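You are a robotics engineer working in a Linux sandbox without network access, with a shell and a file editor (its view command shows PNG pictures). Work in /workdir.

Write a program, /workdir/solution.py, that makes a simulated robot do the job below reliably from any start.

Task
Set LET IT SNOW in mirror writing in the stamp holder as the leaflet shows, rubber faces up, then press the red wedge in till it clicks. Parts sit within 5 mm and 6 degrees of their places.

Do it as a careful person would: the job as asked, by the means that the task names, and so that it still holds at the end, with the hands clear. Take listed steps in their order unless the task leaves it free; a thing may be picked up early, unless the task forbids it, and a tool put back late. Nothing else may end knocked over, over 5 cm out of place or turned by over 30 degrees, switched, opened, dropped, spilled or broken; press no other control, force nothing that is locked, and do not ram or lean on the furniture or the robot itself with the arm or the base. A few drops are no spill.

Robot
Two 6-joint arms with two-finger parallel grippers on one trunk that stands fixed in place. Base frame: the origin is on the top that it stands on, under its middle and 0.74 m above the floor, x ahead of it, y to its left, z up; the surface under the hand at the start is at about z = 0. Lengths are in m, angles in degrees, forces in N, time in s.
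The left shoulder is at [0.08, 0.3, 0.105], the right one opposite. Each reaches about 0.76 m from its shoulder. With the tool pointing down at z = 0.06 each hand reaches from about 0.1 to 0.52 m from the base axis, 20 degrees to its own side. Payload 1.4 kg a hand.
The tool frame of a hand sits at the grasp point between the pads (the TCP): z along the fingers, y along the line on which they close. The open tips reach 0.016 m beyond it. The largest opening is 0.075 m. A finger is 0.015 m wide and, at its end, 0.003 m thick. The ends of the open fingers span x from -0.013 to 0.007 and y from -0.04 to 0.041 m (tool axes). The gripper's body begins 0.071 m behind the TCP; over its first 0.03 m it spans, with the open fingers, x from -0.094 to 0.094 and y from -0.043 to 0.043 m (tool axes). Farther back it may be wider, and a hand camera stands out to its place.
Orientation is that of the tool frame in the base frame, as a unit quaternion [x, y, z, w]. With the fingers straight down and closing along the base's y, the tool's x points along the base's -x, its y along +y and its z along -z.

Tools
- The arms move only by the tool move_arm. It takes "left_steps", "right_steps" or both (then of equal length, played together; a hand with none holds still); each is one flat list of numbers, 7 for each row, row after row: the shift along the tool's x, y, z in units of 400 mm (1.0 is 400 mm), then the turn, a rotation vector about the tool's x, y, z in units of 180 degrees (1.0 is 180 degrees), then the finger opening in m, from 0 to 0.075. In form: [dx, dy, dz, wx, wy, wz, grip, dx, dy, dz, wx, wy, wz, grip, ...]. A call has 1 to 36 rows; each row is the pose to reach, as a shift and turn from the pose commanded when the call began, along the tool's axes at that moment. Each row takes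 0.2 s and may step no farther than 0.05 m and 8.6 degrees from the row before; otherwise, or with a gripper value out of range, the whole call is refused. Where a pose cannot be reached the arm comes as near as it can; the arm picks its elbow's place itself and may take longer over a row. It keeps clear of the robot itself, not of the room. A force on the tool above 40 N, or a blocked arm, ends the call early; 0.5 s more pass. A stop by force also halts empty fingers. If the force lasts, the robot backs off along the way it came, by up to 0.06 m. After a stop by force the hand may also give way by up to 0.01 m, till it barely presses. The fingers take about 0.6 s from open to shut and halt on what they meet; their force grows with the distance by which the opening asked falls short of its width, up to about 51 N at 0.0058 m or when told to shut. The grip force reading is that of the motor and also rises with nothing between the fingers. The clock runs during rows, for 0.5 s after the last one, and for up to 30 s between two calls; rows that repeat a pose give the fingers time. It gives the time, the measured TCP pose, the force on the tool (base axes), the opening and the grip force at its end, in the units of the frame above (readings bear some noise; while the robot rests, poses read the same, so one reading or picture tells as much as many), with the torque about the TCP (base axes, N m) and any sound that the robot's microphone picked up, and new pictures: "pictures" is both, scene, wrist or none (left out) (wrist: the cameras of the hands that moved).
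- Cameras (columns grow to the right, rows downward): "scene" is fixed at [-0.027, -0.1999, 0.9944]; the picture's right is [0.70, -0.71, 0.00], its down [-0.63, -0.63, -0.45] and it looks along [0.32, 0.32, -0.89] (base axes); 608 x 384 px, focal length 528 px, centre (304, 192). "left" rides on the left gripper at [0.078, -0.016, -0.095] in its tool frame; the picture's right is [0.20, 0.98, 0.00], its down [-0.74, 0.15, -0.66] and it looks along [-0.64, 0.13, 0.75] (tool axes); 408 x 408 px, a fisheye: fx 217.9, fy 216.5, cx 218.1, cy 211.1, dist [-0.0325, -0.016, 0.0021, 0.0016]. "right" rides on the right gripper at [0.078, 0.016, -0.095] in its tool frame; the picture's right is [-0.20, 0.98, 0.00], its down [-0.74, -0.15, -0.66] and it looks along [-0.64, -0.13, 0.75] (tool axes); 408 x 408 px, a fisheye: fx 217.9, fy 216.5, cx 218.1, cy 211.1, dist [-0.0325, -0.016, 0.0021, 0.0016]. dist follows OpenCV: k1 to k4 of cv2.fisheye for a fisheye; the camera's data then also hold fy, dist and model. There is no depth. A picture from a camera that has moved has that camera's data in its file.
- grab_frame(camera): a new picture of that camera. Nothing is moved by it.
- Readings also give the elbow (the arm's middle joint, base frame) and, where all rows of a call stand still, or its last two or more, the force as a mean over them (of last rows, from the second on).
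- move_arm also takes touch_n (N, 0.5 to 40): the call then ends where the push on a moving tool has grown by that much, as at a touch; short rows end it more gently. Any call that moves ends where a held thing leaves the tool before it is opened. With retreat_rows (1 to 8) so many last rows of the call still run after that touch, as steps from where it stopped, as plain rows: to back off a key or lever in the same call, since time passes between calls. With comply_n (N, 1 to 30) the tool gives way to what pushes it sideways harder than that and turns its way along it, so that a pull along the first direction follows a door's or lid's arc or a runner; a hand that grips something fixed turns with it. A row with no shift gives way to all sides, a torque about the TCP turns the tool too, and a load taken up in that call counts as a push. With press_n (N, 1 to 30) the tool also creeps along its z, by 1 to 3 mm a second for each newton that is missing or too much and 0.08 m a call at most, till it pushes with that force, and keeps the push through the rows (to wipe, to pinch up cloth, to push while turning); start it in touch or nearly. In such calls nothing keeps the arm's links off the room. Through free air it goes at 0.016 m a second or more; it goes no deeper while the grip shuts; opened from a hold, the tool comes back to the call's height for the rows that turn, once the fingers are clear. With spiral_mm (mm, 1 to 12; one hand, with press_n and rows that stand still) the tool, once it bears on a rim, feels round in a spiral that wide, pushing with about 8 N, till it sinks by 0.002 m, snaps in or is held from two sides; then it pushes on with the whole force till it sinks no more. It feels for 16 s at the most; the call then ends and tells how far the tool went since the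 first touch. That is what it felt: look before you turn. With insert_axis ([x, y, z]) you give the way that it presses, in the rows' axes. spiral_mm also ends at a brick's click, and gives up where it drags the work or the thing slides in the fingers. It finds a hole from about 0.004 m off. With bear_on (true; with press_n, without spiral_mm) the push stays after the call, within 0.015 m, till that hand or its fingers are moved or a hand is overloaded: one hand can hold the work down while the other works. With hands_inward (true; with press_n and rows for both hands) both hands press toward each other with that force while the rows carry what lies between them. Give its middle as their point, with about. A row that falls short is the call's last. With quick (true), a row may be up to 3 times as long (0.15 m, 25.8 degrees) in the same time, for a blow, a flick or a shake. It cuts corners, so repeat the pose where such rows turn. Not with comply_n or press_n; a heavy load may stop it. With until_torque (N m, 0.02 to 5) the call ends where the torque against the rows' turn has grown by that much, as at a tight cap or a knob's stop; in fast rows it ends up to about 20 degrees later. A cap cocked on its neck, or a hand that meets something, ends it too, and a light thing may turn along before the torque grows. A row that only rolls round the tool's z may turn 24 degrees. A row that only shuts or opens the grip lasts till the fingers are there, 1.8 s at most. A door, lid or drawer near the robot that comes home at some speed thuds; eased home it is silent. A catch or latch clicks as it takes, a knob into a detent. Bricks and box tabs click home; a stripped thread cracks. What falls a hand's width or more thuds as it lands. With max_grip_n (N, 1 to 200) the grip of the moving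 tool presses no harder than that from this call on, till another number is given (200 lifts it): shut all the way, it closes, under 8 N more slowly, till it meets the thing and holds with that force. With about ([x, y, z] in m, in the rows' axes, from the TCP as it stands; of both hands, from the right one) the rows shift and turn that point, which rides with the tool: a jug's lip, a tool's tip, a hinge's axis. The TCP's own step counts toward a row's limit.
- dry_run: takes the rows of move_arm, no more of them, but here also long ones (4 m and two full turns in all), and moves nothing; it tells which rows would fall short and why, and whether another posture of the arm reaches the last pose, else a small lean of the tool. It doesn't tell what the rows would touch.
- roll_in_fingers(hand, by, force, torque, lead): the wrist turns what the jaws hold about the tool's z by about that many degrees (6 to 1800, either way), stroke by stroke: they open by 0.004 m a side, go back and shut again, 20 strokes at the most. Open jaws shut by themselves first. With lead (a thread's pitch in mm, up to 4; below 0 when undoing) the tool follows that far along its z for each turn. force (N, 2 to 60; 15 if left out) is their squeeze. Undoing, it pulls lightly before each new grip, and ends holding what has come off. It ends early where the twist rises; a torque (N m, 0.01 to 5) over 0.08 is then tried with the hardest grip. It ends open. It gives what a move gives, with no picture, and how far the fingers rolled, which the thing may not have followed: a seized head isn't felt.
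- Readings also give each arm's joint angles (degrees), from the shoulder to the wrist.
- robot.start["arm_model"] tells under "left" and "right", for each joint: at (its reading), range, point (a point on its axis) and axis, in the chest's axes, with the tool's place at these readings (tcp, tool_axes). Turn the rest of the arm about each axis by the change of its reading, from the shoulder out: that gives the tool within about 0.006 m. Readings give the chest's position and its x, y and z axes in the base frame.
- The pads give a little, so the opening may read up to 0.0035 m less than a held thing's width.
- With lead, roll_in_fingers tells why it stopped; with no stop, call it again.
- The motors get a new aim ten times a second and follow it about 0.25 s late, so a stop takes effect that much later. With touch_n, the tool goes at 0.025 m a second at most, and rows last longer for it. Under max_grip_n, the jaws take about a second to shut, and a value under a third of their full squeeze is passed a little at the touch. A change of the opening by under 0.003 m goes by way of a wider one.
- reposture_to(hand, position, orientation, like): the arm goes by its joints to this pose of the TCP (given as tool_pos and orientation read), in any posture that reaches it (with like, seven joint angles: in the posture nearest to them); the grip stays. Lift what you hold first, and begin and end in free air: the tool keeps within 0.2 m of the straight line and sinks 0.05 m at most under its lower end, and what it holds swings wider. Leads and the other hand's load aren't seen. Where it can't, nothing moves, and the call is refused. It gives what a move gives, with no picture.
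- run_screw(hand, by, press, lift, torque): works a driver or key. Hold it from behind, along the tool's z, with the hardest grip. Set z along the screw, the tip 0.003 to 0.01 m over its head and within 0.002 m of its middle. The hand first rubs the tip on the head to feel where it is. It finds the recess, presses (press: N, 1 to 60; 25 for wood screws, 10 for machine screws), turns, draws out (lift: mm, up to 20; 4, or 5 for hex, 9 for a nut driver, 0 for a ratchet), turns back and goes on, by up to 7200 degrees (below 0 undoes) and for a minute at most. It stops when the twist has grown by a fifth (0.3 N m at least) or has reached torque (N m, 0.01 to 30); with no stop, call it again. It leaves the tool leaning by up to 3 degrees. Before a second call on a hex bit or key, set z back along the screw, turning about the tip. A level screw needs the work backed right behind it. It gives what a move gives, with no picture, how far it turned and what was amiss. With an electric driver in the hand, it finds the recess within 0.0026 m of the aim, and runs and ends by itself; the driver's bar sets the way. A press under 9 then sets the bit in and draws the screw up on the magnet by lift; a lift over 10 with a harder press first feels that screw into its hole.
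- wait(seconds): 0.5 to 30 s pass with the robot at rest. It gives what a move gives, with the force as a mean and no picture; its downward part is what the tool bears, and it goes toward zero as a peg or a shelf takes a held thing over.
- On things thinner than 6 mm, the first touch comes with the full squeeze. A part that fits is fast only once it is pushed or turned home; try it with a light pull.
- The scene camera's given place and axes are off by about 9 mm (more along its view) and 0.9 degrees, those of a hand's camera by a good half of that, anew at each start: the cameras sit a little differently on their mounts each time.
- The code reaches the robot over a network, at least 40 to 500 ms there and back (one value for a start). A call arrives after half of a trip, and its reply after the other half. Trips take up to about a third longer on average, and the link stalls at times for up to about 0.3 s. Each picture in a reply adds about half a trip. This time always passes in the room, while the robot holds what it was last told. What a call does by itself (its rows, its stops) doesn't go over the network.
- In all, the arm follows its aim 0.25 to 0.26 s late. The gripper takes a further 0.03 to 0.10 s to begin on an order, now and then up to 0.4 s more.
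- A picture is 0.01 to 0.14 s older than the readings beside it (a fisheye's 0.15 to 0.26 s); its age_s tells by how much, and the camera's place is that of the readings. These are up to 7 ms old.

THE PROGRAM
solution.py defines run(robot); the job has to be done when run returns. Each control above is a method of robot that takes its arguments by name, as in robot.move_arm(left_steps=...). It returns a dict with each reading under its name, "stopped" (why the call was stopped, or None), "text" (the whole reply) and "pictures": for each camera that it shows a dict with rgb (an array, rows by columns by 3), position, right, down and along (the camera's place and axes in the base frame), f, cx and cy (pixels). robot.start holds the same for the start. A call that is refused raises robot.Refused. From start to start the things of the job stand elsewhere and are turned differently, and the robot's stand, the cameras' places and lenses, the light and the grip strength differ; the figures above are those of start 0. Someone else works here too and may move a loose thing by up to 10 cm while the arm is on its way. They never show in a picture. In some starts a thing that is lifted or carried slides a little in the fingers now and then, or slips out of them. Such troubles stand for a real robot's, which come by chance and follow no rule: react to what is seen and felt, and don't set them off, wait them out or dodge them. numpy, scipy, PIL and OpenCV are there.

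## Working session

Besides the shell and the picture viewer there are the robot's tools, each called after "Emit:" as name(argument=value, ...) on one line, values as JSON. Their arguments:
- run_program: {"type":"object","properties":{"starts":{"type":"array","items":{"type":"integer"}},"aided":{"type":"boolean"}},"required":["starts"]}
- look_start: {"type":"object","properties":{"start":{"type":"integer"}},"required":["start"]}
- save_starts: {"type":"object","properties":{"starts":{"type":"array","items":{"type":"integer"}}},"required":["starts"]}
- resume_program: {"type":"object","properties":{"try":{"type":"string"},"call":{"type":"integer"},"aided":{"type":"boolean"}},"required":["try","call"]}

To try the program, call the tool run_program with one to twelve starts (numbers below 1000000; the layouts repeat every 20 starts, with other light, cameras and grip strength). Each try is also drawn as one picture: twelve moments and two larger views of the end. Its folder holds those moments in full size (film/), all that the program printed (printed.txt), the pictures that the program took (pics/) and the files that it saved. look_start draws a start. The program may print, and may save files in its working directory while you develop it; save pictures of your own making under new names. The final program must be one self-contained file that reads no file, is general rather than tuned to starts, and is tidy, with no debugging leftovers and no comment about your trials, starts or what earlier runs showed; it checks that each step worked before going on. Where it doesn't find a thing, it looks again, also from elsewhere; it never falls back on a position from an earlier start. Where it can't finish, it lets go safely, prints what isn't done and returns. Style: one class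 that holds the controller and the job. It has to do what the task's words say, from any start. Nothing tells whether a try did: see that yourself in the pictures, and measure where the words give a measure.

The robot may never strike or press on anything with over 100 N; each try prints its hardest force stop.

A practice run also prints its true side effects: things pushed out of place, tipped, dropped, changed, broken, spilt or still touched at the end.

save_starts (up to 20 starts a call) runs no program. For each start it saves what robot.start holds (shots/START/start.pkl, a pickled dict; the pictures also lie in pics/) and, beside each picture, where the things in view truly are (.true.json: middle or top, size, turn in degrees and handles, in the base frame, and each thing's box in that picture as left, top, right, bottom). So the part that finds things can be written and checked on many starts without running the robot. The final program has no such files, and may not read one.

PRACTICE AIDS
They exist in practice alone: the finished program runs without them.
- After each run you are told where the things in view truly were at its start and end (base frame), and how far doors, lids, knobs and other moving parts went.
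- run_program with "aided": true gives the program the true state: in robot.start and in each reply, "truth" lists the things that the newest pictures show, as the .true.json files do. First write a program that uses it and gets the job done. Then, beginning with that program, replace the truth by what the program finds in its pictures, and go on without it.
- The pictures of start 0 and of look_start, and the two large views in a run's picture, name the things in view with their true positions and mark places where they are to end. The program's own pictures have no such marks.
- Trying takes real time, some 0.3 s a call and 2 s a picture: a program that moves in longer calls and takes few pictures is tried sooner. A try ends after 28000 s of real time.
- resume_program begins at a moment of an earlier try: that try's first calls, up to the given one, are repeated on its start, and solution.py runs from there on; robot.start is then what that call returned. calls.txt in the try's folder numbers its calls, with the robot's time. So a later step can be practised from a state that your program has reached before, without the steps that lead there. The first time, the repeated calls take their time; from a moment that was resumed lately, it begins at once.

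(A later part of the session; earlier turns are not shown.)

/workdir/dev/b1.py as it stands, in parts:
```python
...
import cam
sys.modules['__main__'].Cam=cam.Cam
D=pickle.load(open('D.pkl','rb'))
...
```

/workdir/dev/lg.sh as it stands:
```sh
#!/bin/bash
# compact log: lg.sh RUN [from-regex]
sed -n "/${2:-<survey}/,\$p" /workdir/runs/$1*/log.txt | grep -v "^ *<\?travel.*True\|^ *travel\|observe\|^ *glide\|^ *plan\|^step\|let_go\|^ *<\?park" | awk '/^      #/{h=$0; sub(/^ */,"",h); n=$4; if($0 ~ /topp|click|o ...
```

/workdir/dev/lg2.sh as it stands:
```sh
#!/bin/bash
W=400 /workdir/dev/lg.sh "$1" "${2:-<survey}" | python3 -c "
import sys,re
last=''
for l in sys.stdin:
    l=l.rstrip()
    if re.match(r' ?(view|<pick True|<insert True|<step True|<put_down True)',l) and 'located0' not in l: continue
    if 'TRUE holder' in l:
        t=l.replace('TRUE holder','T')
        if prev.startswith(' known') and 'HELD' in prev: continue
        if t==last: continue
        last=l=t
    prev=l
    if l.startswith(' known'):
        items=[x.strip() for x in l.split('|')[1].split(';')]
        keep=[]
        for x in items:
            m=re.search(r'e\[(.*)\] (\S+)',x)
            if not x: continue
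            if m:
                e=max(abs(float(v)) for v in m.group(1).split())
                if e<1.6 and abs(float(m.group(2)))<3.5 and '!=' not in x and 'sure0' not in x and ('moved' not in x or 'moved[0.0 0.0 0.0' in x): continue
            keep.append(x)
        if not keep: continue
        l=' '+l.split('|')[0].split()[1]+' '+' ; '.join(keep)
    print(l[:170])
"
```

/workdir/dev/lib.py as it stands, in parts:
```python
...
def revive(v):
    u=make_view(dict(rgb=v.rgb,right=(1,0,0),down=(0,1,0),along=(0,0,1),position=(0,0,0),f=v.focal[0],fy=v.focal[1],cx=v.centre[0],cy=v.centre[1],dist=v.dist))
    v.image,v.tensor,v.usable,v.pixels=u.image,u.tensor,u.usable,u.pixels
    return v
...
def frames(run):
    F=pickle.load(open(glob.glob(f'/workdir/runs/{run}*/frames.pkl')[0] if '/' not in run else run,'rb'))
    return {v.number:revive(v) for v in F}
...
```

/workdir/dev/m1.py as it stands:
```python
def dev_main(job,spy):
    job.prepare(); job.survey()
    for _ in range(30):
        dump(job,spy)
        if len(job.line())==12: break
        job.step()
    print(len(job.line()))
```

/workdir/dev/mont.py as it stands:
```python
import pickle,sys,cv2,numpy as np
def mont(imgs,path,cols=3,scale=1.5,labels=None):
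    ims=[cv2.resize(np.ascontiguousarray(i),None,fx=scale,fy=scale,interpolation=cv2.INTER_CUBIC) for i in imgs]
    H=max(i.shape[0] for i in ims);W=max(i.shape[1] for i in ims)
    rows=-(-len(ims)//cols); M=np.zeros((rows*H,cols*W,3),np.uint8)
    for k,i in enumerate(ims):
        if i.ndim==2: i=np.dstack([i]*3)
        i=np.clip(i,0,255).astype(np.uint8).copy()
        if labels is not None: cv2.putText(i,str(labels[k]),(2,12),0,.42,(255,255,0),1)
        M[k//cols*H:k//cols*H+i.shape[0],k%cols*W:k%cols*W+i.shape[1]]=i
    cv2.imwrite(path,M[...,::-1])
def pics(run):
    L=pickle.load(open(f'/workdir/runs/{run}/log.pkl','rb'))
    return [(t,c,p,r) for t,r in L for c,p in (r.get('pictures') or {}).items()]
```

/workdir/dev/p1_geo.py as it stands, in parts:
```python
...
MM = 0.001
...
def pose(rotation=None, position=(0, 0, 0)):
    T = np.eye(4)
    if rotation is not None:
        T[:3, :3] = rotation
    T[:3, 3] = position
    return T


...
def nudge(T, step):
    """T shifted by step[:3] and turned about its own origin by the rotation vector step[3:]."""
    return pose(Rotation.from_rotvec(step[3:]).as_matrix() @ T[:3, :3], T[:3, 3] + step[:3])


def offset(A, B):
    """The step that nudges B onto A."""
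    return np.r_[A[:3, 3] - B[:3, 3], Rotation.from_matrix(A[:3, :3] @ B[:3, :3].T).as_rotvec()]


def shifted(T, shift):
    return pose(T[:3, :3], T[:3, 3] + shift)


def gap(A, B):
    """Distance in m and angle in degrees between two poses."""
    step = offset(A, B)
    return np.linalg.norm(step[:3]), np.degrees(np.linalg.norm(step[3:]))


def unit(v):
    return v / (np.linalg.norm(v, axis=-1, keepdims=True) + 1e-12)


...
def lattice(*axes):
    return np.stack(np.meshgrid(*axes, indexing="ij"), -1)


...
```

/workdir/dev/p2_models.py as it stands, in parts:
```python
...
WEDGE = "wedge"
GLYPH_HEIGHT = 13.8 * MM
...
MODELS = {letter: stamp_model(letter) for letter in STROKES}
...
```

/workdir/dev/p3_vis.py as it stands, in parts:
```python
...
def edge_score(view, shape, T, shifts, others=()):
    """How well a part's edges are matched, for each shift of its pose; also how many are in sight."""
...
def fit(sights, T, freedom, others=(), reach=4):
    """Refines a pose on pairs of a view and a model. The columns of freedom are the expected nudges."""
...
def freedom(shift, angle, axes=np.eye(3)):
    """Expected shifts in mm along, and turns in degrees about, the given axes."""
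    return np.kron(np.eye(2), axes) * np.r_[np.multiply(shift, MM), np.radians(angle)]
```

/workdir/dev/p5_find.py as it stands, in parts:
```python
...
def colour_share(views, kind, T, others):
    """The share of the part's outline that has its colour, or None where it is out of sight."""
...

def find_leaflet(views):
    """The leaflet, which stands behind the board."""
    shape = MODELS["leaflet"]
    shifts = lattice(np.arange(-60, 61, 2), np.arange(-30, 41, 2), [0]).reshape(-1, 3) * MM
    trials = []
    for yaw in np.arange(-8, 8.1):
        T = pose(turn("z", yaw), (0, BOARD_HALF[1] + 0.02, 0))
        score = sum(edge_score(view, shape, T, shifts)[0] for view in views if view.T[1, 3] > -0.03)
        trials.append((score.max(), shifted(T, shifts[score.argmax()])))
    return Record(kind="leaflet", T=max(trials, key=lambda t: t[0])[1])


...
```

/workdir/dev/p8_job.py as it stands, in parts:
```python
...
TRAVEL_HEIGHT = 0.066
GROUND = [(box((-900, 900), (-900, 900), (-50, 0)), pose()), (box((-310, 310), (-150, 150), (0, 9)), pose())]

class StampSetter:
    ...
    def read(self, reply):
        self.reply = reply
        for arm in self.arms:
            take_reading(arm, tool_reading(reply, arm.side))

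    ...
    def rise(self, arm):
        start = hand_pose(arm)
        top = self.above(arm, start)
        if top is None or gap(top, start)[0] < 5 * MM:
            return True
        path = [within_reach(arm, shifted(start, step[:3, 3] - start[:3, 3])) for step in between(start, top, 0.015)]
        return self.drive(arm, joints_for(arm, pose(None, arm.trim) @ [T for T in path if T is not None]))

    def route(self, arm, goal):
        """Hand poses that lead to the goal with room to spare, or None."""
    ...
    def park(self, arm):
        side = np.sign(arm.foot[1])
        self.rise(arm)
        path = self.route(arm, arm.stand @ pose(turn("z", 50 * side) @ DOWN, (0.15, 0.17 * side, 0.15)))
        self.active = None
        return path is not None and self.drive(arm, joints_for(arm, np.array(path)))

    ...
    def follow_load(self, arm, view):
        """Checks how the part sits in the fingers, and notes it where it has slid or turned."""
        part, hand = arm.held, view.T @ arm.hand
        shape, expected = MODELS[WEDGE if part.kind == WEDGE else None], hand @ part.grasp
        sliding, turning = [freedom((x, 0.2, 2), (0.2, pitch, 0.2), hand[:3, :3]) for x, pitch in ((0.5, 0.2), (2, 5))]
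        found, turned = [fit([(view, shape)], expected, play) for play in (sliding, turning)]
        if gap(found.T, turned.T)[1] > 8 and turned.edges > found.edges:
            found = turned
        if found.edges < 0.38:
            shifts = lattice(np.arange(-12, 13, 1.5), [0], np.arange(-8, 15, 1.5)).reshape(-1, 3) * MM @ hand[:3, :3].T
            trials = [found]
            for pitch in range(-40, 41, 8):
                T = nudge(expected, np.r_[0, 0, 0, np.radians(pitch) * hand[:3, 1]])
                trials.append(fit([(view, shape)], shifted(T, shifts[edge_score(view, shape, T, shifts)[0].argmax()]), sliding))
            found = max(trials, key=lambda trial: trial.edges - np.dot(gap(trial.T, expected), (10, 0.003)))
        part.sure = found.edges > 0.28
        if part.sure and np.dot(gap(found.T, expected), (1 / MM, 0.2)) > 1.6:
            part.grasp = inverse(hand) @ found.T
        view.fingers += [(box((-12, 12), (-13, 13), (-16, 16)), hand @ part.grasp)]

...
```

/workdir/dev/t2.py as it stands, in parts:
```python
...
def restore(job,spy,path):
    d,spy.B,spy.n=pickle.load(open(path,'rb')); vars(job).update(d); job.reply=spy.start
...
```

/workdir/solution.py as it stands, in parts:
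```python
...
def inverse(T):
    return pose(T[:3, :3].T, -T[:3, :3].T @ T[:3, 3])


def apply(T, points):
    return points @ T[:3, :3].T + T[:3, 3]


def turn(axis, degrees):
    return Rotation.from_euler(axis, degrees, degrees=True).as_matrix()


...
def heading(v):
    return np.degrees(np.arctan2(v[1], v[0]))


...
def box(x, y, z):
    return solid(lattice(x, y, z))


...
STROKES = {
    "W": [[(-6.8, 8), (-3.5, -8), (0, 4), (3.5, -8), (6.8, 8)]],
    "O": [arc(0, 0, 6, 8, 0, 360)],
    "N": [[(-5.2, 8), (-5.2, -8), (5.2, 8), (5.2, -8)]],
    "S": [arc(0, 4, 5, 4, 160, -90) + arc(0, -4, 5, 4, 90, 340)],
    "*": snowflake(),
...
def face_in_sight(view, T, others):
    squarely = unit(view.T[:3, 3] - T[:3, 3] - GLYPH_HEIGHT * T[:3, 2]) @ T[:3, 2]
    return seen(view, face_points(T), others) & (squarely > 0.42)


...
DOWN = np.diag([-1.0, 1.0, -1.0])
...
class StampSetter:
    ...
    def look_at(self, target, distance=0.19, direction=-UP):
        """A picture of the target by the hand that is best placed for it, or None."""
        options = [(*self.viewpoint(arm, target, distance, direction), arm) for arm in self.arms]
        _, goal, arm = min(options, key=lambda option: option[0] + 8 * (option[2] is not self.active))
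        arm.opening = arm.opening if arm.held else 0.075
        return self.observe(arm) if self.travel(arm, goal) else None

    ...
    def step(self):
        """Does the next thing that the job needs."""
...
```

View /workdir/runs/021_start14/film.png

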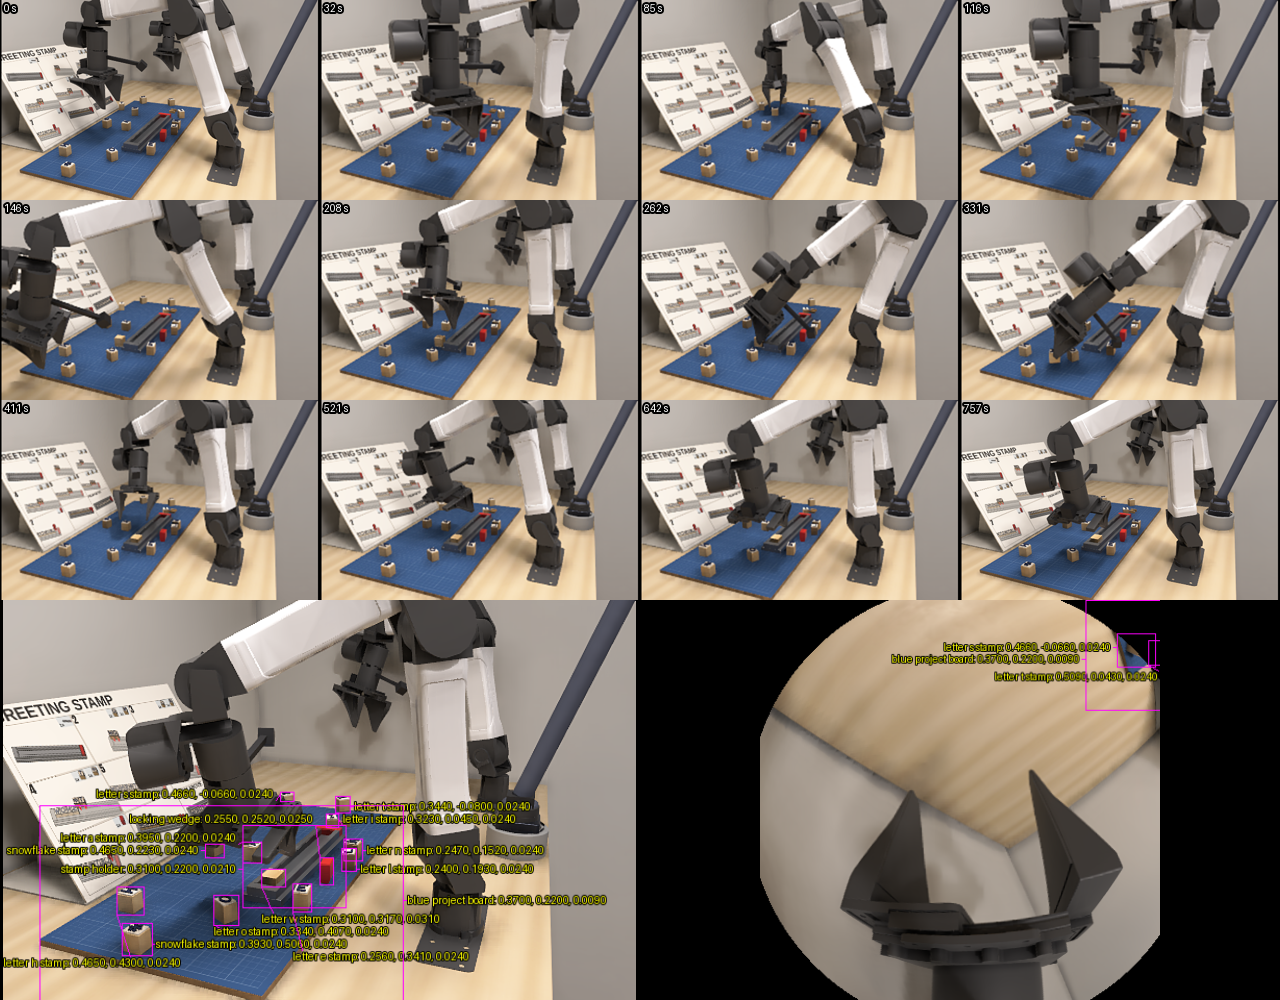

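```bash
cd /workdir/dev; ./lg2.sh 021 | sed -n '71,135p' | grep -v look_at; grep -n "#2[0-9] \|#3[0-2] " ../runs/021_start14/log.txt | cut -c1-120; ls ../runs/021_start14/film ../shots/14/pics
```

```text
 EOHN*TSTAwIL*W W e[-2. 0.3 0. ] -0.1 tilt90
 {0.7 2.8 2.6} {-0.1 0.7 1.4} {-0.3 0.6 0.8}
 put_down left [-240. -20. 24.] 0.006
 EOHN*TSTAwIL* HELD sure1 moved[0.0 0.0 0.0 0.0 0.0 0.0] W e[-0.6 0.2 -2.1] 0.3 tilt1
 {-0.3 1.2 -2.1} {1.4 0.8 -0.7} {1.0 0.8 -0.3}
<step None 1.3s
 <plan move(left c1.18 w24 slot0 to[-110. -60.]) 0.0s
 pick W@[-238.9 -19.2 24. ]/29/up1.00 move(left c1.18 w24 slot0 to[-110. -60.])
 {0.3 2.6 1.5} {-0.1 0.2 0.2} {0.0 0.7 1.1}
 insert left 0
 EOHN*TSTAwIL* HELD sure1 moved[-10.6 0.0 5.9 0.0 -24.0 -0.0] W e[ 9.9 0.8 -8.8] -0.2 tilt0
 {1.0 3.5 -2.8} {0.5 2.1 -1.0} {-0.5 -0.3 0.0}
 EOHN*TSTAwIL* HELD sure1 moved[0.0 0.0 0.0 0.0 0.0 0.0] W e[ 4.8 0.9 -11.7] -0.5 tilt24
 {-0.4 0.2 0.4} {-0.6 -0.5 1.2} {0.9 -0.3 -1.4}
 T [ -0. -60. 21.] 0.0 W[-97. 0. 10.]52/90
<step None 2.6s
 search [-110.3 -60. 36. ] <function StampSetter.step.<lo
 <search True 5.4s
 examine None@[ -68.3 -238. 15. ]/85/up1.00
 <examine None 4.1s
<step None 4.1s
 search [-110.3 -60. 36. ] <function StampSetter.step.<lo
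 <search True 5.0s
 examine None@[ -71. -244. 10.]/120/up0.00
 view39 call#141 located0 surprise -1.1 -0.2 0.7 -0.0 0.1 0.0
 <examine None 3.4s
<step None 3.4s
 search [-110.3 -60. 36. ] <function StampSetter.step.<lo
 #143 t448.0 r rows36 F[-3. 2. -1.] w75.0 g0 stopped in row 35 (right hand): the arm was blocked (forearm on something outside); the commanded pose is now the measured on
 <search True 53.5s
 examine None@[ 82.2 168.5 10. ]/-86/up0.00
 <examine None 2.2s
<step None 2.2s
 search [-110.3 -60. 36. ] <function StampSetter.step.<lo
58:      #20 t73.8 r rows24 F[-2.  2. -2.] w75.0 g0 stopped in row 21 (right hand): the arm was blocked (hand on somethi
60:      #21 t77.7 l rows16 F[-2.  1. -1.] w36.0 g0 
63:      #22 t79.0 l rows3 F[-1.  1.  1.] w36.0 g0 
64:      view9 call#22 located1 surprise -1.3 -0.9 -1.1 0.5 0.3 -1.3 after 0.0 -0.2 0.1 0.1 0.1 -0.2
69:      #23 t83.4 l rows12 F[0. 0. 2.] w36.0 g0 
72:      #24 t84.9 l rows4 F[-0.  0.  0.] w36.0 g0 
75:      #25 t88.0 l rows12 F[ 2. -0.  0.] w36.0 g0 
78:      #26 t89.5 l rows4 F[ 0. -1. -0.] w36.0 g0 
81:      #27 t92.5 l rows12 F[-1. -0. -0.] w36.0 g0 
84:      #28 t94.0 l rows4 F[ 0. -1.  0.] w36.0 g0 
87:      #29 t97.2 l rows12 F[-2.  2. -1.] w36.0 g0 
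90:      #30 t98.7 l rows4 F[ 1. -1. -0.] w36.0 g0 
93:      #31 t100.3 l rows5 F[-1. -2.  1.] w36.0 g0 
95:      #32 t101.6 l rows2 F[-2.  1.  3.] w23.0 g47 
../runs/021_start14/film:
00_0s.png
01_32s.png
02_85s.png
03_116s.png
04_146s.png
05_208s.png
06_262s.png
07_331s.png
08_411s.png
09_521s.png
10_642s.png
11_757s.png

../shots/14/pics:
000_left.json
000_left.png
000_left.true.json
000_right.json
000_right.png
000_right.true.json
000_scene.json
000_scene.png
000_scene.true.json
```

```bash
cd /workdir/dev; python - <<'E'
from lib import *
ims=[cv2.imread(f'../shots/14/pics/000_{n}.png')[...,::-1] for n in('scene','right')]
ims=[cv2.resize(i,None,fx=1.3,fy=1.3) for i in ims]
h=max(i.shape[0] for i in ims); out=np.hstack([np.pad(i,((0,h-i.shape[0]),(0,0),(0,0))) for i in ims])
cv2.imwrite('../v/a.png',out[...,::-1])
E
```

```text
(no output)
```

View /workdir/v/a.png

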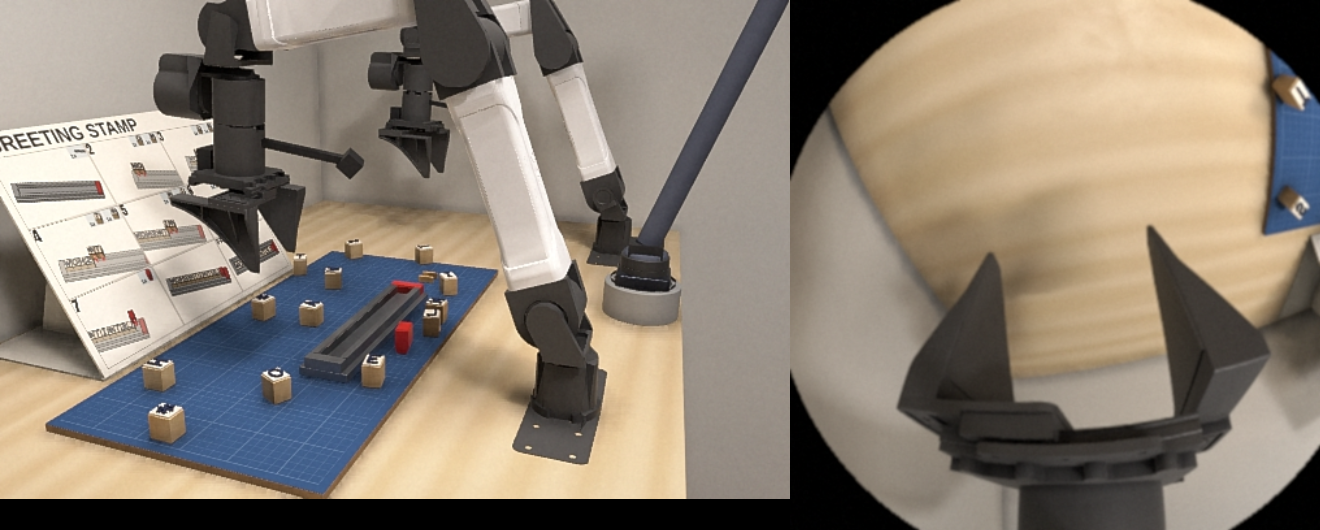

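```bash
cd /workdir/dev; cat c5.py; grep -n "HELD\|view[0-9]* call" ../runs/021_start14/log.txt | grep -B1 HELD | cut -c1-170; sed -n '95,104p' ../runs/021_start14/log.txt | cut -c1-260
```

```text
from lib import *
F=frames(sys.argv[1]); ims=[]; ims2=[]
for n in map(int,sys.argv[2:]):
    v=F[n]; k,T=v.parts[-1]; hand=v.T@v.hand; v.fingers=v.fingers[:4]
    U=[t for t in v.truth if t[0]==k]; U=min(U,key=lambda t:gap(t[1],T)[0]); P=hand@v.prior
    sh=MODELS[WEDGE if k==WEDGE else None]
    r=fit([(v,sh)],P,freedom((2,.2,1.5),(.2,.2,.2),hand[:3,:3]))
    print(n,k,'prior err',mmdeg(P,U[1]),'fit err',mmdeg(r.T,U[1])[:3],round(r.edges,2),r.count,colour_share([v],k,r.T,[]))
    ims.append(overlay(v,[(sh,P)],T[:3,3],.026,300)); ims2.append(overlay(v,[(sh,r.T)],T[:3,3],.026,300))
mont(ims+ims2,'../v/a.png',len(ims),1,sys.argv[2:]*2)
309:      view23 call#75 located1 surprise 1.3 0.1 0.7 0.3 -0.6 0.5 after 0.3 0.2 -0.2 0.2 -0.1 -0.0
311:        known EOHN*TSTAwIL* | HELD sure1 moved[0.0 0.0 0.0 0.0 0.0 0.0] None!=W e[-1.  -0.5  1.7] -0.3 tilt101
--
398:      view28 call#97 located1 surprise -0.1 2.9 1.0 0.9 -0.3 0.3 after 0.1 0.1 -0.2 -0.0 -0.1 0.0
400:        known EOHN*TSTAwIL* | HELD sure1 moved[0.0 0.0 0.0 0.0 0.0 0.0] W e[-0.6  0.2 -2.1] 0.3 tilt1
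--
466:      view31 call#116 located1 surprise 1.1 0.1 -0.3 -0.1 -0.2 -0.2 after 0.4 0.2 0.1 -0.0 -0.2 0.0
468:        known EOHN*TSTAwIL* | holder e[-0.4  0.2  0. ] 0.0 tilt0 ; HELD sure1 moved[-10.6 0.0 5.9 0.0 -24.0 -0.0] W e[ 9.9  0.8 -8.8] -0.2 tilt0
484:      view32 call#121 located1 surprise -0.2 0.8 -0.3 0.2 -0.1 -0.0 after -0.1 0.2 0.1 0.1 -0.0 -0.1
486:        known EOHN*TSTAwIL* | HELD sure1 moved[0.0 0.0 0.0 0.0 0.0 0.0] W e[  4.8   0.9 -11.7] -0.5 tilt24
      #32 t101.6 l rows2 F[-2.  1.  3.] w23.0 g47 
      #33 t103.2 l rows4 F[-2.  1. -1.] w22.9 g48 
 <pick True 1.4s 
 insert left 0
  travel left [-107.9  -59.3  100.1]
      #34 t106.1 l rows10 F[ 2.  0. -0.] w14.0 g0 
  <travel True 0.1s 
 <insert False 0.1s 
<step None 1.5s 
step
```

```bash
cd /workdir/dev; python c5.py 021_start14 23 28 31 32;  sed -n '452,468p' ../runs/021_start14/log.txt | cut -c1-160
```

```text
      #111 t358.1 l rows3 F[-0.  1. -0.] w36.1 g0 
  <glide [ 0.2 -0.2 -0.2] 0.0s miss -0.1 0.2 0.2 -0.1 0.4 -0.6
  glide left [-237.5  -18.3   42.5]
      #112 t359.6 l rows4 F[-0.  1.  1.] w36.1 g0 
  <glide [ 0.1 -0.7 -1.1] 0.0s miss 0.0 0.7 1.1 -0.1 0.4 -0.7
      #113 t360.9 l rows2 F[ 2. -0.  4.] w23.0 g47 
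      #114 t362.4 l rows4 F[-1.  1. -1.] w23.0 g47 
 <pick True 0.3s 
 insert left 0
  travel left [-104.7  -59.7  100.3]
      #115 t364.1 l rows5 F[ 1.  0. -0.] w23.0 g47 
  <travel True 0.0s 
  observe left
      #116 t365.4 l rows3 F[ 1.  0. -0.] w23.0 g48 
      view31 call#116 located1 surprise 1.1 0.1 -0.3 -0.1 -0.2 -0.2 after 0.4 0.2 0.1 -0.0 -0.2 0.0
  <observe view31 0.4s 
        known EOHN*TSTAwIL* | holder e[-0.4  0.2  0. ] 0.0 tilt0 ; HELD sure1 moved[-10.6 0.0 5.9 0.0 -24.0 -0.0] W e[ 9.9  0.8 -8.8] -0.2 tilt0Traceback (most recent call last):
  File "/workdir/dev/c5.py", line 5, in <module>
    U=[t for t in v.truth if t[0]==k]; U=min(U,key=lambda t:gap(t[1],T)[0]); P=hand@v.prior
                                         ~~~^^^^^^^^^^^^^^^^^^^^^^^^^^^^^^^
ValueError: min() iterable argument is empty
```

View /workdir/v/a.png

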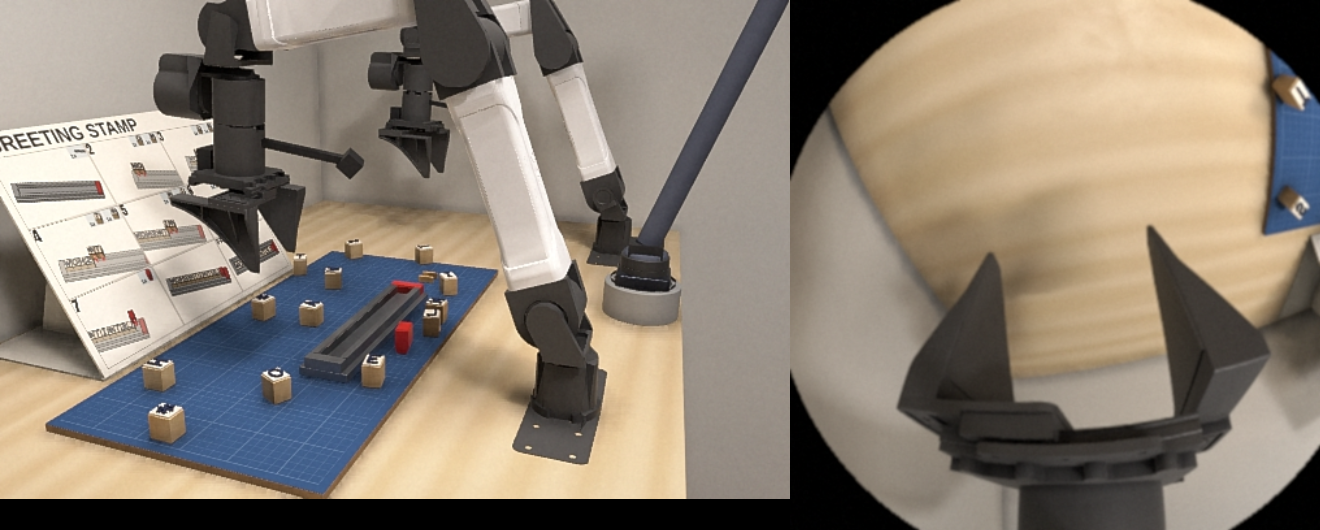

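```bash
cd /workdir/dev; python c5.py 021_start14 28 31 32
```

```text
28 W prior err [-0.63  0.17 -2.07 -0.87  0.5   0.33] fit err [-0.48 -0.09 -1.52] 0.48 37 1.0
31 W prior err [ 0.53  0.71 -1.13  0.57  0.26  0.06] fit err [-0.09  0.73 -0.8 ] 0.35 47 0.7777777777777778
32 W prior err [  4.78   0.94 -11.71   0.59   0.37  -0.46] fit err [  5.72   0.94 -11.8 ] 0.54 32 0.5555555555555556
```

View /workdir/v/a.png

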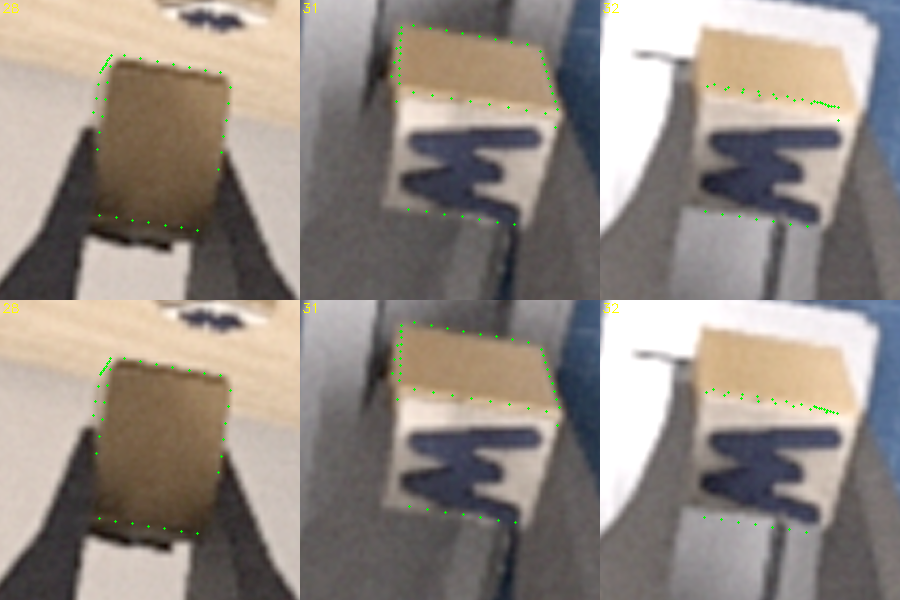

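```bash
cd /workdir/dev; cat > hd.py <<'E'
from lib import *
def held_views():
    out=[]
    for f in sorted(glob.glob('/workdir/runs/*/frames.pkl')):
        run=f.split('/')[-2]
        if int(run[:3])<16: continue
        last=None
        for v in pickle.load(open(f,'rb')):
            if getattr(v,'prior',None) is None or not hasattr(v,'parts'): last=None; continue
            k,T=v.parts[-1]
            first=last is None
            if first: last=v.prior
            c=[t for t in v.truth if t[0]!='holder']
            if not c: continue
            P=v.T@v.hand@last
            U=min(c,key=lambda t:gap(t[1],P)[0])
            v.fingers=v.fingers[:4]; v.run=run; v.kind=k; v.P=P; v.U=U; v.first=first
            out.append(revive(v))
    return out
E
cat > c7.py <<'E'
from hd import *
for v in held_views():
    hand=v.T@v.hand; sh=MODELS[WEDGE if v.kind==WEDGE else None]
    play=freedom((.5,.2,2),(.2,.2,.2),hand[:3,:3])
    r=fit([(v,sh)],v.P,play); l=fit([(v,MODELS[v.kind])],v.P,freedom((1,.2,2),(.2,.2,.2),hand[:3,:3]))
    sq=unit(v.T[:3,3]-v.P[:3,3]-GLYPH_HEIGHT*v.P[:3,2])@v.P[:3,2]
    e=lambda T:((T-v.U[1])[:3,3]@hand[:3,:3]*1e3).round(1)[[0,2]]
    if v.first: print(v.run[:3],v.number,v.kind,f'sq{sq:.2f}',e(v.P),e(r.T),f'{r.edges:.2f}',r.count,e(l.T),f'{l.match:.2f}')
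E
python c7.py
```

```text
018 10 W sq0.54 [1.1 0.4] [ 1.1 -0. ] 0.63 49 [ 1.2 -0.5] 0.55
018 15 O sq0.55 [-0.1  0.7] [0.2 0.2] 0.62 49 [ 0.4 -0.4] 0.70
018 19 N sq0.47 [-0.1 -1.2] [ 0.1 -1.4] 0.41 49 [ 1.  -1.5] 0.71
018 23 N sq0.75 [-0.3  0.7] [-0.2  0.7] 0.58 49 [ 0. -0.] 0.90
019 10 W sq0.55 [ 0.5 -0.6] [ 0.7 -0.5] 0.54 49 [ 0.9 -0.6] 0.74
019 15 O sq0.55 [-0.4  0. ] [-0.1 -0.5] 0.35 49 [ 0.8 -0.5] 0.73
019 19 N sq0.47 [1.6 0.4] [ 1.4 -0.9] 0.48 49 [ 1.2 -0.9] 0.54
019 23 S sq0.75 [-0.2  0.7] [-0.2  0.3] 0.40 49 [ 0.1 -0.6] 0.94
020 10 W sq0.55 [-0.6 -0.4] [-0.2 -0.7] 0.49 49 [-0.  -0.5] 0.79
020 15 O sq0.55 [0.2 0.4] [ 0.6 -0.1] 0.44 49 [ 0.8 -0.2] 0.82
020 19 N sq0.46 [0.6 0.1] [ 0.8 -0.9] 0.48 48 [ 0.8 -0.8] 0.73
020 23 S sq0.75 [0.7 0.2] [ 0.7 -0.5] 0.55 48 [ 0.5 -0.6] 0.88
020 27 * sq0.74 [0.8 0.5] [ 0.8 -0.1] 0.55 48 [ 0.8 -0.1] 0.82
020 31 T sq0.62 [-0.1  0.2] [0.1 0.2] 0.50 50 [ 0.9 -1.5] 0.93
020 35 I sq0.68 [0.1 0.1] [ 0.4 -0.3] 0.54 47 [ 0.9 -1.1] 0.94
020 39 * sq0.33 [1.3 0. ] [ 1.4 -0. ] 0.59 51 [ 1.4 -0. ] 0.00
020 42 * sq0.63 [-0.2 -0.6] [0.1 0. ] 0.29 50 [ 0.8 -0.6] 0.77
020 46 T sq0.80 [0.1 1.3] [0.  0.3] 0.61 47 [-0.1  0.2] 0.96
020 49 T sq0.67 [-0.3 -0.3] [ 0.1 -0. ] 0.47 45 [ 1.  -1.5] 0.92
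020 53 E sq0.62 [0.3 0.2] [0.4 0.6] 0.50 48 [ 0.9 -0.2] 0.92
020 57 L sq0.68 [-0.7  0.7] [-0.3  1.2] 0.53 47 [-0.   0.4] 0.85
021 23 None sq-0.30 [ 0.2 -2. ] [-0.  -3.1] 0.55 38 [-0.3 -2.8] 0.00
021 28 W sq-0.03 [1.3 1.7] [1.2 0.8] 0.49 37 [1.2 0.9] 0.00
021 31 W sq0.86 [-0.7  1. ] [-0.6  1.6] 0.33 47 [-0.2 -0.2] 0.94
```

```bash
cd /workdir/dev; cat > c8.py <<'E'
from hd import *
rng=np.random.default_rng(0)
def load_merit(view,kind,found):
    share=colour_share([view],kind,found.T,[]) or 0
    return found.edges*found.count/48+found.match+0.5*share
def find_load(view,kind,expected,hand,PX=1.,PZ=2.,PP=2.):
    shape,axes=MODELS[kind],hand[:3,:3]
    play=freedom((PX,.2,PZ),(.2,PP,.2),axes)
    shifts=lattice(np.arange(-9,9.1,1.5),[0],np.arange(-9,12.1,1.5)).reshape(-1,3)*MM@axes.T
    trials=[fit([(view,shape)],expected,freedom((.5,.2,1),(.2,.2,.2),axes))]
    for pitch in range(-24,25,8):
        T=nudge(expected,np.r_[0,0,0,np.radians(pitch)*axes[:,1]])
        sc=edge_score(view,shape,T,shifts)[0]-np.linalg.norm(shifts,axis=1)*200
        picked=[]
        for i in np.argsort(-sc):
            if all(np.linalg.norm(shifts[i]-shifts[j])>3.5*MM for j in picked): picked.append(i)
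            if len(picked)==3: break
        trials+=[fit([(view,shape)],shifted(T,shifts[i]),play) for i in picked]
    for t in trials: t.score=load_merit(view,kind,t)
    best=max(trials[1:],key=lambda t:t.score-np.dot(gap(t.T,expected),(15,.006)))
    return trials[0],best
if __name__=='__main__':
  V=[v for v in held_views() if v.first]
  for v in V:
    hand=v.T@v.hand; ax=hand[:3,:3]; G=pose(v.P[:3,:3],v.U[1][:3,3]); out=''
    for n in range(4):
        d=np.r_[rng.uniform(-5,5),0,rng.uniform(-6,2)]*MM*(n>0); p=rng.uniform(-12,12)*(n>0)
        E=nudge(v.P,np.r_[ax@d,np.radians(p)*ax[:,1]])
        a,b=find_load(v,v.kind,E,hand); o=offset(b.T,G)
        out+=f' | {a.score:.2f} {b.score:.2f} e{(o[:3]@ax)[0]*1e3:4.1f} {(o[:3]@ax)[2]*1e3:4.1f} {np.degrees(o[3:]@ax)[1]:3.0f}'
    print(v.run[:3],v.number,v.kind,out)
E
time python c8.py
```

```text
018 10 W  | 1.57 1.56 e 1.3 -0.8   2 | 0.53 1.55 e 1.1 -0.6   4 | 1.38 1.51 e 1.2 -0.9   3 | 0.75 1.58 e 1.4 -0.9  -2
018 15 O  | 1.64 1.78 e 0.2  0.6   7 | 1.34 1.80 e 0.2  0.6   7 | 0.97 1.75 e 0.9 -1.1  -0 | 0.14 1.77 e 0.6 -0.1   6
018 19 N  | 1.45 1.71 e 1.5 -1.7   3 | 0.90 1.66 e 2.0 -2.8  -3 | 1.12 1.59 e 2.1 -3.2  -4 | 1.55 1.67 e 2.1 -2.9  -3
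018 23 N  | 1.68 1.74 e-0.2  0.5   1 | 1.45 1.77 e 1.7 -2.3  -0 | 1.54 1.74 e 2.0 -2.6  -0 | 1.63 1.76 e 2.2 -3.0  -1
019 10 W  | 1.72 1.74 e 0.7 -0.3   2 | 1.03 1.77 e 1.1 -0.9  -1 | 0.66 1.75 e 0.8 -0.4  -0 | 1.12 1.76 e 0.9 -0.7  -1
019 15 O  | 1.60 1.77 e 0.3  1.0   6 | 1.29 1.80 e 1.7 -1.9  -1 | 0.80 1.81 e 1.3 -1.3  -1 | 0.55 1.78 e 0.9  0.2   7
019 19 N  | 1.44 1.41 e 1.9 -2.5  -4 | 0.84 1.43 e 1.3 -1.5  -3 | 0.77 1.48 e 1.8 -2.1  -2 | 0.98 1.42 e 0.6 -0.0  -1
019 23 S  | 1.70 1.72 e 0.8 -1.4   1 | 1.64 1.77 e 2.0 -3.1  -1 | 0.48 1.79 e 1.5 -2.5  -1 | 1.12 1.78 e 2.0 -3.1  -2
020 10 W  | 1.74 1.76 e-0.0 -0.5  -0 | 1.14 1.84 e 0.6 -1.9  -3 | 1.04 1.85 e 0.6 -1.9  -3 | 0.81 1.84 e 0.8 -2.2  -3
020 15 O  | 1.64 1.79 e 2.1 -2.6  -3 | 0.44 1.82 e 1.4 -1.1  -1 | 0.82 1.83 e 1.4 -1.2  -2 | 0.51 1.74 e 1.5 -1.2   0
020 19 N  | 1.61 1.60 e 1.0 -1.6  -4 | 1.34 1.64 e 1.5 -2.0  -3 | 1.16 1.61 e 1.6 -2.3  -4 | 1.13 1.64 e 1.6 -2.3  -4
020 23 S  | 1.78 1.85 e 2.4 -1.5   8 | 1.71 1.87 e 2.9 -1.8   9 | 1.57 1.87 e 2.5 -1.5   8 | 0.98 1.86 e 2.7 -1.9   8
020 27 *  | 1.75 1.75 e 0.8 -0.1  -0 | 1.53 1.80 e 1.8 -1.4  -0 | 0.82 1.80 e 2.3 -2.1  -1 | 1.43 1.79 e 2.4 -2.2  -1
020 31 T  | 1.75 1.91 e 0.5 -0.5   5 | 0.31 1.92 e 0.5 -0.7   4 | 1.79 1.92 e 0.4 -0.5   5 | 0.50 1.93 e 1.2 -1.8   2
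020 35 I  | 1.92 1.98 e 0.9 -1.2  -1 | 0.97 2.03 e 1.6 -2.2  -1 | 0.96 2.02 e 1.9 -2.9  -2 | 0.93 2.03 e 1.0 -1.5  -1
020 39 *  | 1.09 1.55 e-1.0  2.9  -7 | 1.60 1.57 e-0.8  2.7  -7 | 1.00 1.54 e 0.7  0.4 -12 | 0.82 1.54 e 2.8 -3.1 -14
020 42 *  | 1.52 1.76 e 2.0 -2.0   6 | 0.65 1.76 e 2.4 -2.7   6 | 1.19 1.76 e 2.9 -3.4  -3 | 1.17 1.75 e 2.3 -2.8  -3
020 46 T  | 1.91 1.93 e 0.7 -1.0  -0 | 0.16 1.94 e 0.3 -0.4  -1 | 1.46 1.93 e 0.1 -0.2  -1 | 1.79 1.91 e 1.2 -2.0  -1
020 49 T  | 1.88 1.90 e 1.0 -1.6  -0 | 0.93 1.93 e 1.4 -2.1  -1 | 0.26 1.88 e 1.1 -1.7  -0 | 1.54 1.91 e 1.5 -2.2  -1
020 53 E  | 1.86 1.91 e 1.5 -0.9  -1 | 1.70 1.93 e 0.8 -0.2  -1 | 0.97 1.91 e 1.1 -0.4  -1 | 1.44 1.93 e 1.1 -0.6  -2
020 57 L  | 1.67 1.74 e 1.5 -1.5   1 | 1.72 1.76 e 0.3  0.2   2 | 0.71 1.80 e 0.8 -0.7   0 | 1.49 1.80 e 1.1 -1.2  -1
021 23 None  | 0.95 1.09 e 0.0 -3.1   1 | 0.82 1.09 e-0.3 -1.0   7 | 0.72 1.09 e-0.4 -0.8   7 | 0.72 0.95 e 0.2 -1.3  -6
021 28 W  | 0.87 0.93 e-0.1  1.0  -8 | 0.75 0.93 e 0.7 -1.9 -12 | 0.81 0.92 e-0.5  1.7  -8 | 0.92 1.02 e 2.2  2.7  10
021 31 W  | 1.71 1.80 e 1.2 -2.1  -0 | 1.48 1.79 e 1.4 -2.4  -1 | 1.57 1.80 e 1.0 -1.8  -0 | 1.45 1.79 e 1.5 -2.5  -1
real	0m30.230s
user	0m29.644s
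sys	0m0.580s
```

```bash
cd /workdir/dev; python - <<'E'
s=open('p5_find.py').read()
s=s.replace('''def find_leaflet(views):''','''def find_load(view, kind, expected, hand):
    """Where a held part is, or None. It counts as having slid only where that suits the picture clearly better."""
    readable = kind in STROKES and face_in_sight(view, expected, []).mean() > 0.9
    shape, axes = MODELS[kind if readable or kind == WEDGE else None], hand[:3, :3]
    shifts = lattice(np.arange(-9, 9.1, 1.5), [0], np.arange(-9, 12.1, 1.5)).reshape(-1, 3) * MM @ axes.T
    trials = [fit([(view, shape)], expected, freedom((0.5, 0.2, 1), (0.2, 0.2, 0.2), axes))]
    for pitch in range(-24, 25, 8):
        T = nudge(expected, np.r_[0, 0, 0, np.radians(pitch) * axes[:, 1]])
        scores = edge_score(view, shape, T, shifts)[0] - 200 * np.linalg.norm(shifts, axis=1)
        for _ in range(3):
            shift = shifts[scores.argmax()]
            scores[np.linalg.norm(shifts - shift, axis=1) < 3.5 * MM] = -np.inf
            trials.append(fit([(view, shape)], shifted(T, shift), freedom((1, 0.2, 2), (0.2, 2, 0.2), axes)))
    scores = np.array([t.edges * t.count / 48 + t.match + (colour_share([view], kind, t.T, []) or 0) / 2 for t in trials])
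    best = np.argmax(scores - [np.dot(gap(t.T, expected), (15, 0.006)) + 0.2 * (t is not trials[0]) for t in trials])
    if scores[best] < (1.2 if readable else 0.6):
        return None
    return trials[best].T if best else expected


def find_leaflet(views):''')
open('p5_find.py','w').write(s)
s=open('p8_job.py').read()
i=s.index('        shape, expected = MODELS[WEDGE if part.kind'); j=s.index('        view.fingers += [(box((-12, 12)')
s=s[:i]+'''        found = find_load(view, part.kind, hand @ part.grasp, hand)
        part.sure = found is not None
        if part.sure:
            part.grasp = inverse(hand) @ found
'''+s[j:]
s=s.replace('''        side = np.sign(arm.foot[1])
        self.rise(arm)
        path = self.route(arm, arm.stand @ pose(turn("z", 50 * side) @ DOWN, (0.15, 0.17 * side, 0.15)))
''','''        """Draws the hand back, to its own side as far as the table's end allows."""
        aside = np.sign(arm.foot[1]) * np.clip(0.48 - abs(arm.stand[0, 3]), 0, 0.15)
        self.rise(arm)
        path = self.route(arm, arm.stand @ pose(turn("z", heading((0.17, aside))) @ DOWN, (0.17, aside, 0.15)))
''')
s=s.replace('''GROUND = [(box((-900, 900), (-900, 900), (-50, 0)), pose()), (box((-310, 310), (-150, 150), (0, 9)), pose())]''',
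'''GROUND = [(box(*extent), pose()) for extent in (
    [(-900, 900), (-900, 900), (-50, 0)], [(-310, 310), (-150, 150), (0, 9)], [(-900, 900), (380, 900), (0, 900)],
    [(-900, -680), (-900, 900), (0, 900)], [(680, 900), (-900, 900), (0, 900)])]''')
open('p8_job.py','w').write(s)
E
python - <<'E'
import json
for n in range(20):
    t=json.load(open(f'/workdir/shots/{n}/pics/000_scene.true.json'))
    b=[x for x in t if 'board' in x['name']]
    print(n,b[0]['centre'][:2],b[0]['yaw'],end=' | ')
E
cat p[0-9]_*.py t2.py m1.py > ../solution.py
```

```text
Traceback (most recent call last):
  File "<stdin>", line 4, in <module>
TypeError: string indices must be integers, not 'str'
```

Emit:
run_program(starts=[17], aided=true)

```text
start 17: the program ran to its end; ended at 881 s after 383 calls; force stops 0; side effects: none; picture: runs/022_start17/film.png
truly, at the start (base frame, m): stamp holder middle [0.26, 0.12, 0.021], turned -90.0 degrees; letter w stamp middle [0.44, 0.154, 0.024], turned -54.0 degrees; letter o stamp middle [0.329, 0.023, 0.024], turned 37.0 degrees; letter n stamp middle [0.34, -0.036, 0.024], turned -28.0 degrees; letter s stamp middle [0.443, 0.221, 0.024], turned 69.0 degrees; snowflake stamp middle [0.292, 0.338, 0.024], turned -172.0 degrees; letter t stamp middle [0.459, 0.356, 0.024], turned 78.0 degrees; letter i stamp middle [0.393, 0.159, 0.024], turned -30.0 degrees; snowflake stamp middle [0.184, 0.092, 0.024], turned 172.0 degrees; letter t stamp middle [0.171, 0.005, 0.024], turned 178.0 degrees; letter e stamp middle [0.443, 0.04, 0.024], turned 81.0 degrees; letter l stamp middle [0.304, -0.158, 0.024], turned -68.0 degrees; locking wedge middle [0.387, -0.01, 0.025], turned 14.0 degrees; letter h stamp middle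 [0.415, 0.33, 0.024], turned -90.0 degrees; letter a stamp middle [0.345, 0.12, 0.024], turned -90.0 degrees; blue project board middle [0.32, 0.12, 0.009], turned -90.0 degrees
truly, at the end (base frame, m): stamp holder middle [0.26, 0.12, 0.021], turned -90.0 degrees; letter w stamp middle [0.261, 0.23, 0.036], turned -90.0 degrees; letter o stamp middle [0.26, 0.21, 0.036], turned 90.0 degrees; letter n stamp middle [0.26, 0.19, 0.036], turned -90.0 degrees; letter s stamp middle [0.26, 0.17, 0.036], turned 90.0 degrees; snowflake stamp middle [0.26, 0.15, 0.036], turned 90.0 degrees; letter t stamp middle [0.26, 0.069, 0.036], turned -90.0 degrees; letter i stamp middle [0.26, 0.109, 0.036], turned -89.0 degrees; snowflake stamp middle [0.26, 0.089, 0.036], turned 90.0 degrees; letter t stamp middle [0.26, 0.13, 0.036], turned -90.0 degrees; letter e stamp middle [0.26, 0.049, 0.036], turned -90.0 degrees; letter l stamp middle [0.26, 0.029, 0.036], turned -90.0 degrees; locking wedge middle [0.26, 0.009, 0.038], turned -90.0 degrees; blue project board middle [0.32, 0.12, 0.009], turned -90.0 degrees; letter a stamp middle [0.345, 0.12, 0.024], turned -90.0 degrees; greeting stamp leaflet middle [0.597, 0.124, 0.133], turned -90.0 degrees
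12
t 881.1 calls 383 pics 85 cpu 114
```

```bash
cd /workdir/dev; ./lg2.sh 022 | tail -22; tail -22 ../runs/022_start17/log.txt | cut -c1-200; ls ../runs/022_start17/ | grep state | sort -V | tail -3; cat > m2.py <<'E'
def dev_main(job,spy):
    restore(job,spy,'/workdir/runs/022_start17/state383.pkl')
    job.step()
    job.look_at(apply(job.holder.T,np.array([.11,0,.012])),.14)
E
cat p[0-9]_*.py t2.py m2.py > ../solution.py
```

```text
 HAwWONSITT*EL T e[-0.3 0.3 -0. ] 3.6 tilt0
 <look_at view78 1.2s
 look_at [ 84.3 -59.7 41. ] 0.15
 <look_at view79 1.4s
 <inspect_line None 2.9s
<step None 2.9s
 look_at [-10.1 -59.5 36. ] 0.14
 <look_at view80 1.4s
<step view80 1.4s
 <plan move(left c1.26 w24 slot11 to[107. -60.]) 0.0s
 pick wedge@[129.9 67. 25. ]/104/up1.00 move(left c1.26 w24 slot11 to[107. -60.])
 {0.2 0.2 -1.0} {-0.4 -0.4 -2.0}
 insert left 11
 HAWONSITT*EL* HELD sure1 moved[0.0 0.0 -0.0 0.0 -0.0 0.0] wedge e[ 0.6 -0.4 -0.6] -0.0 tilt1
 {-0.4 -0.6 -0.4}
 {-0.1 -0.3 1.7} {0.9 0.1 1.4} {0.9 0.1 1.3}
 HAWONSITT*EL*w wedge e[-1.5 -0.2 2.3] -0.5 tilt0
 T [ -0. -60. 21.] 0.0 L[91. 0. 15.]0/0 wedge[111. 0. 17.]0/0
<step None 1.7s
 look_at [109.5 -60.2 40.3] 0.14
 <look_at view85 0.3s
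<step view85 0.3s
   observe left
      #381 t876.2 l rows3 F[-1.  1. -1.] w33.9 g0 
      view84 call#381 located1 surprise -2.5 -1.3 0.4 -0.4 0.6 0.0 after -0.2 0.1 0.0 -0.0 0.1 0.0
   <observe view84 0.3s 
        known HAWONSITT*EL*w | I e[-0.1  0.6 -0. ] 2.8 tilt0 ; wedge e[-1.5 -0.2  2.3] -0.5 tilt0 ; holder e[0.3 0.4 0. ] -0.2 tilt0
        TRUE holder [ -0. -60.  21.] 0.0 L[91.  0. 15.]0/0 wedge[111.   0.  17.]0/0
  <let_go None 0.3s 
 <insert True 1.4s 
<step None 1.7s 
step
 look_at [109.5 -60.2  40.3] 0.14
  travel left [185.8 -48.3  87.8]
      #382 t879.7 l rows11 F[-1.  0.  1.] w74.9 g0 
  <travel True 0.0s 
  observe left
      #383 t881.1 l rows3 F[0. 1. 1.] w74.9 g0 
      view85 call#383 located1 surprise 1.4 2.6 2.4 0.8 0.1 -0.5 after 0.2 0.2 0.2 0.1 -0.1 -0.1
  <observe view85 0.2s 
        known HAWONSITT*EL*w | wedge e[-0.7 -0.5 -1. ] -0.9 tilt0
        TRUE holder [ -0. -60.  21.] 0.0 L[91.  0. 15.]0/0 wedge[111.   0.  17.]0/0
 <look_at view85 0.3s 
<step view85 0.3s 
state361.pkl
state381.pkl
state383.pkl
```

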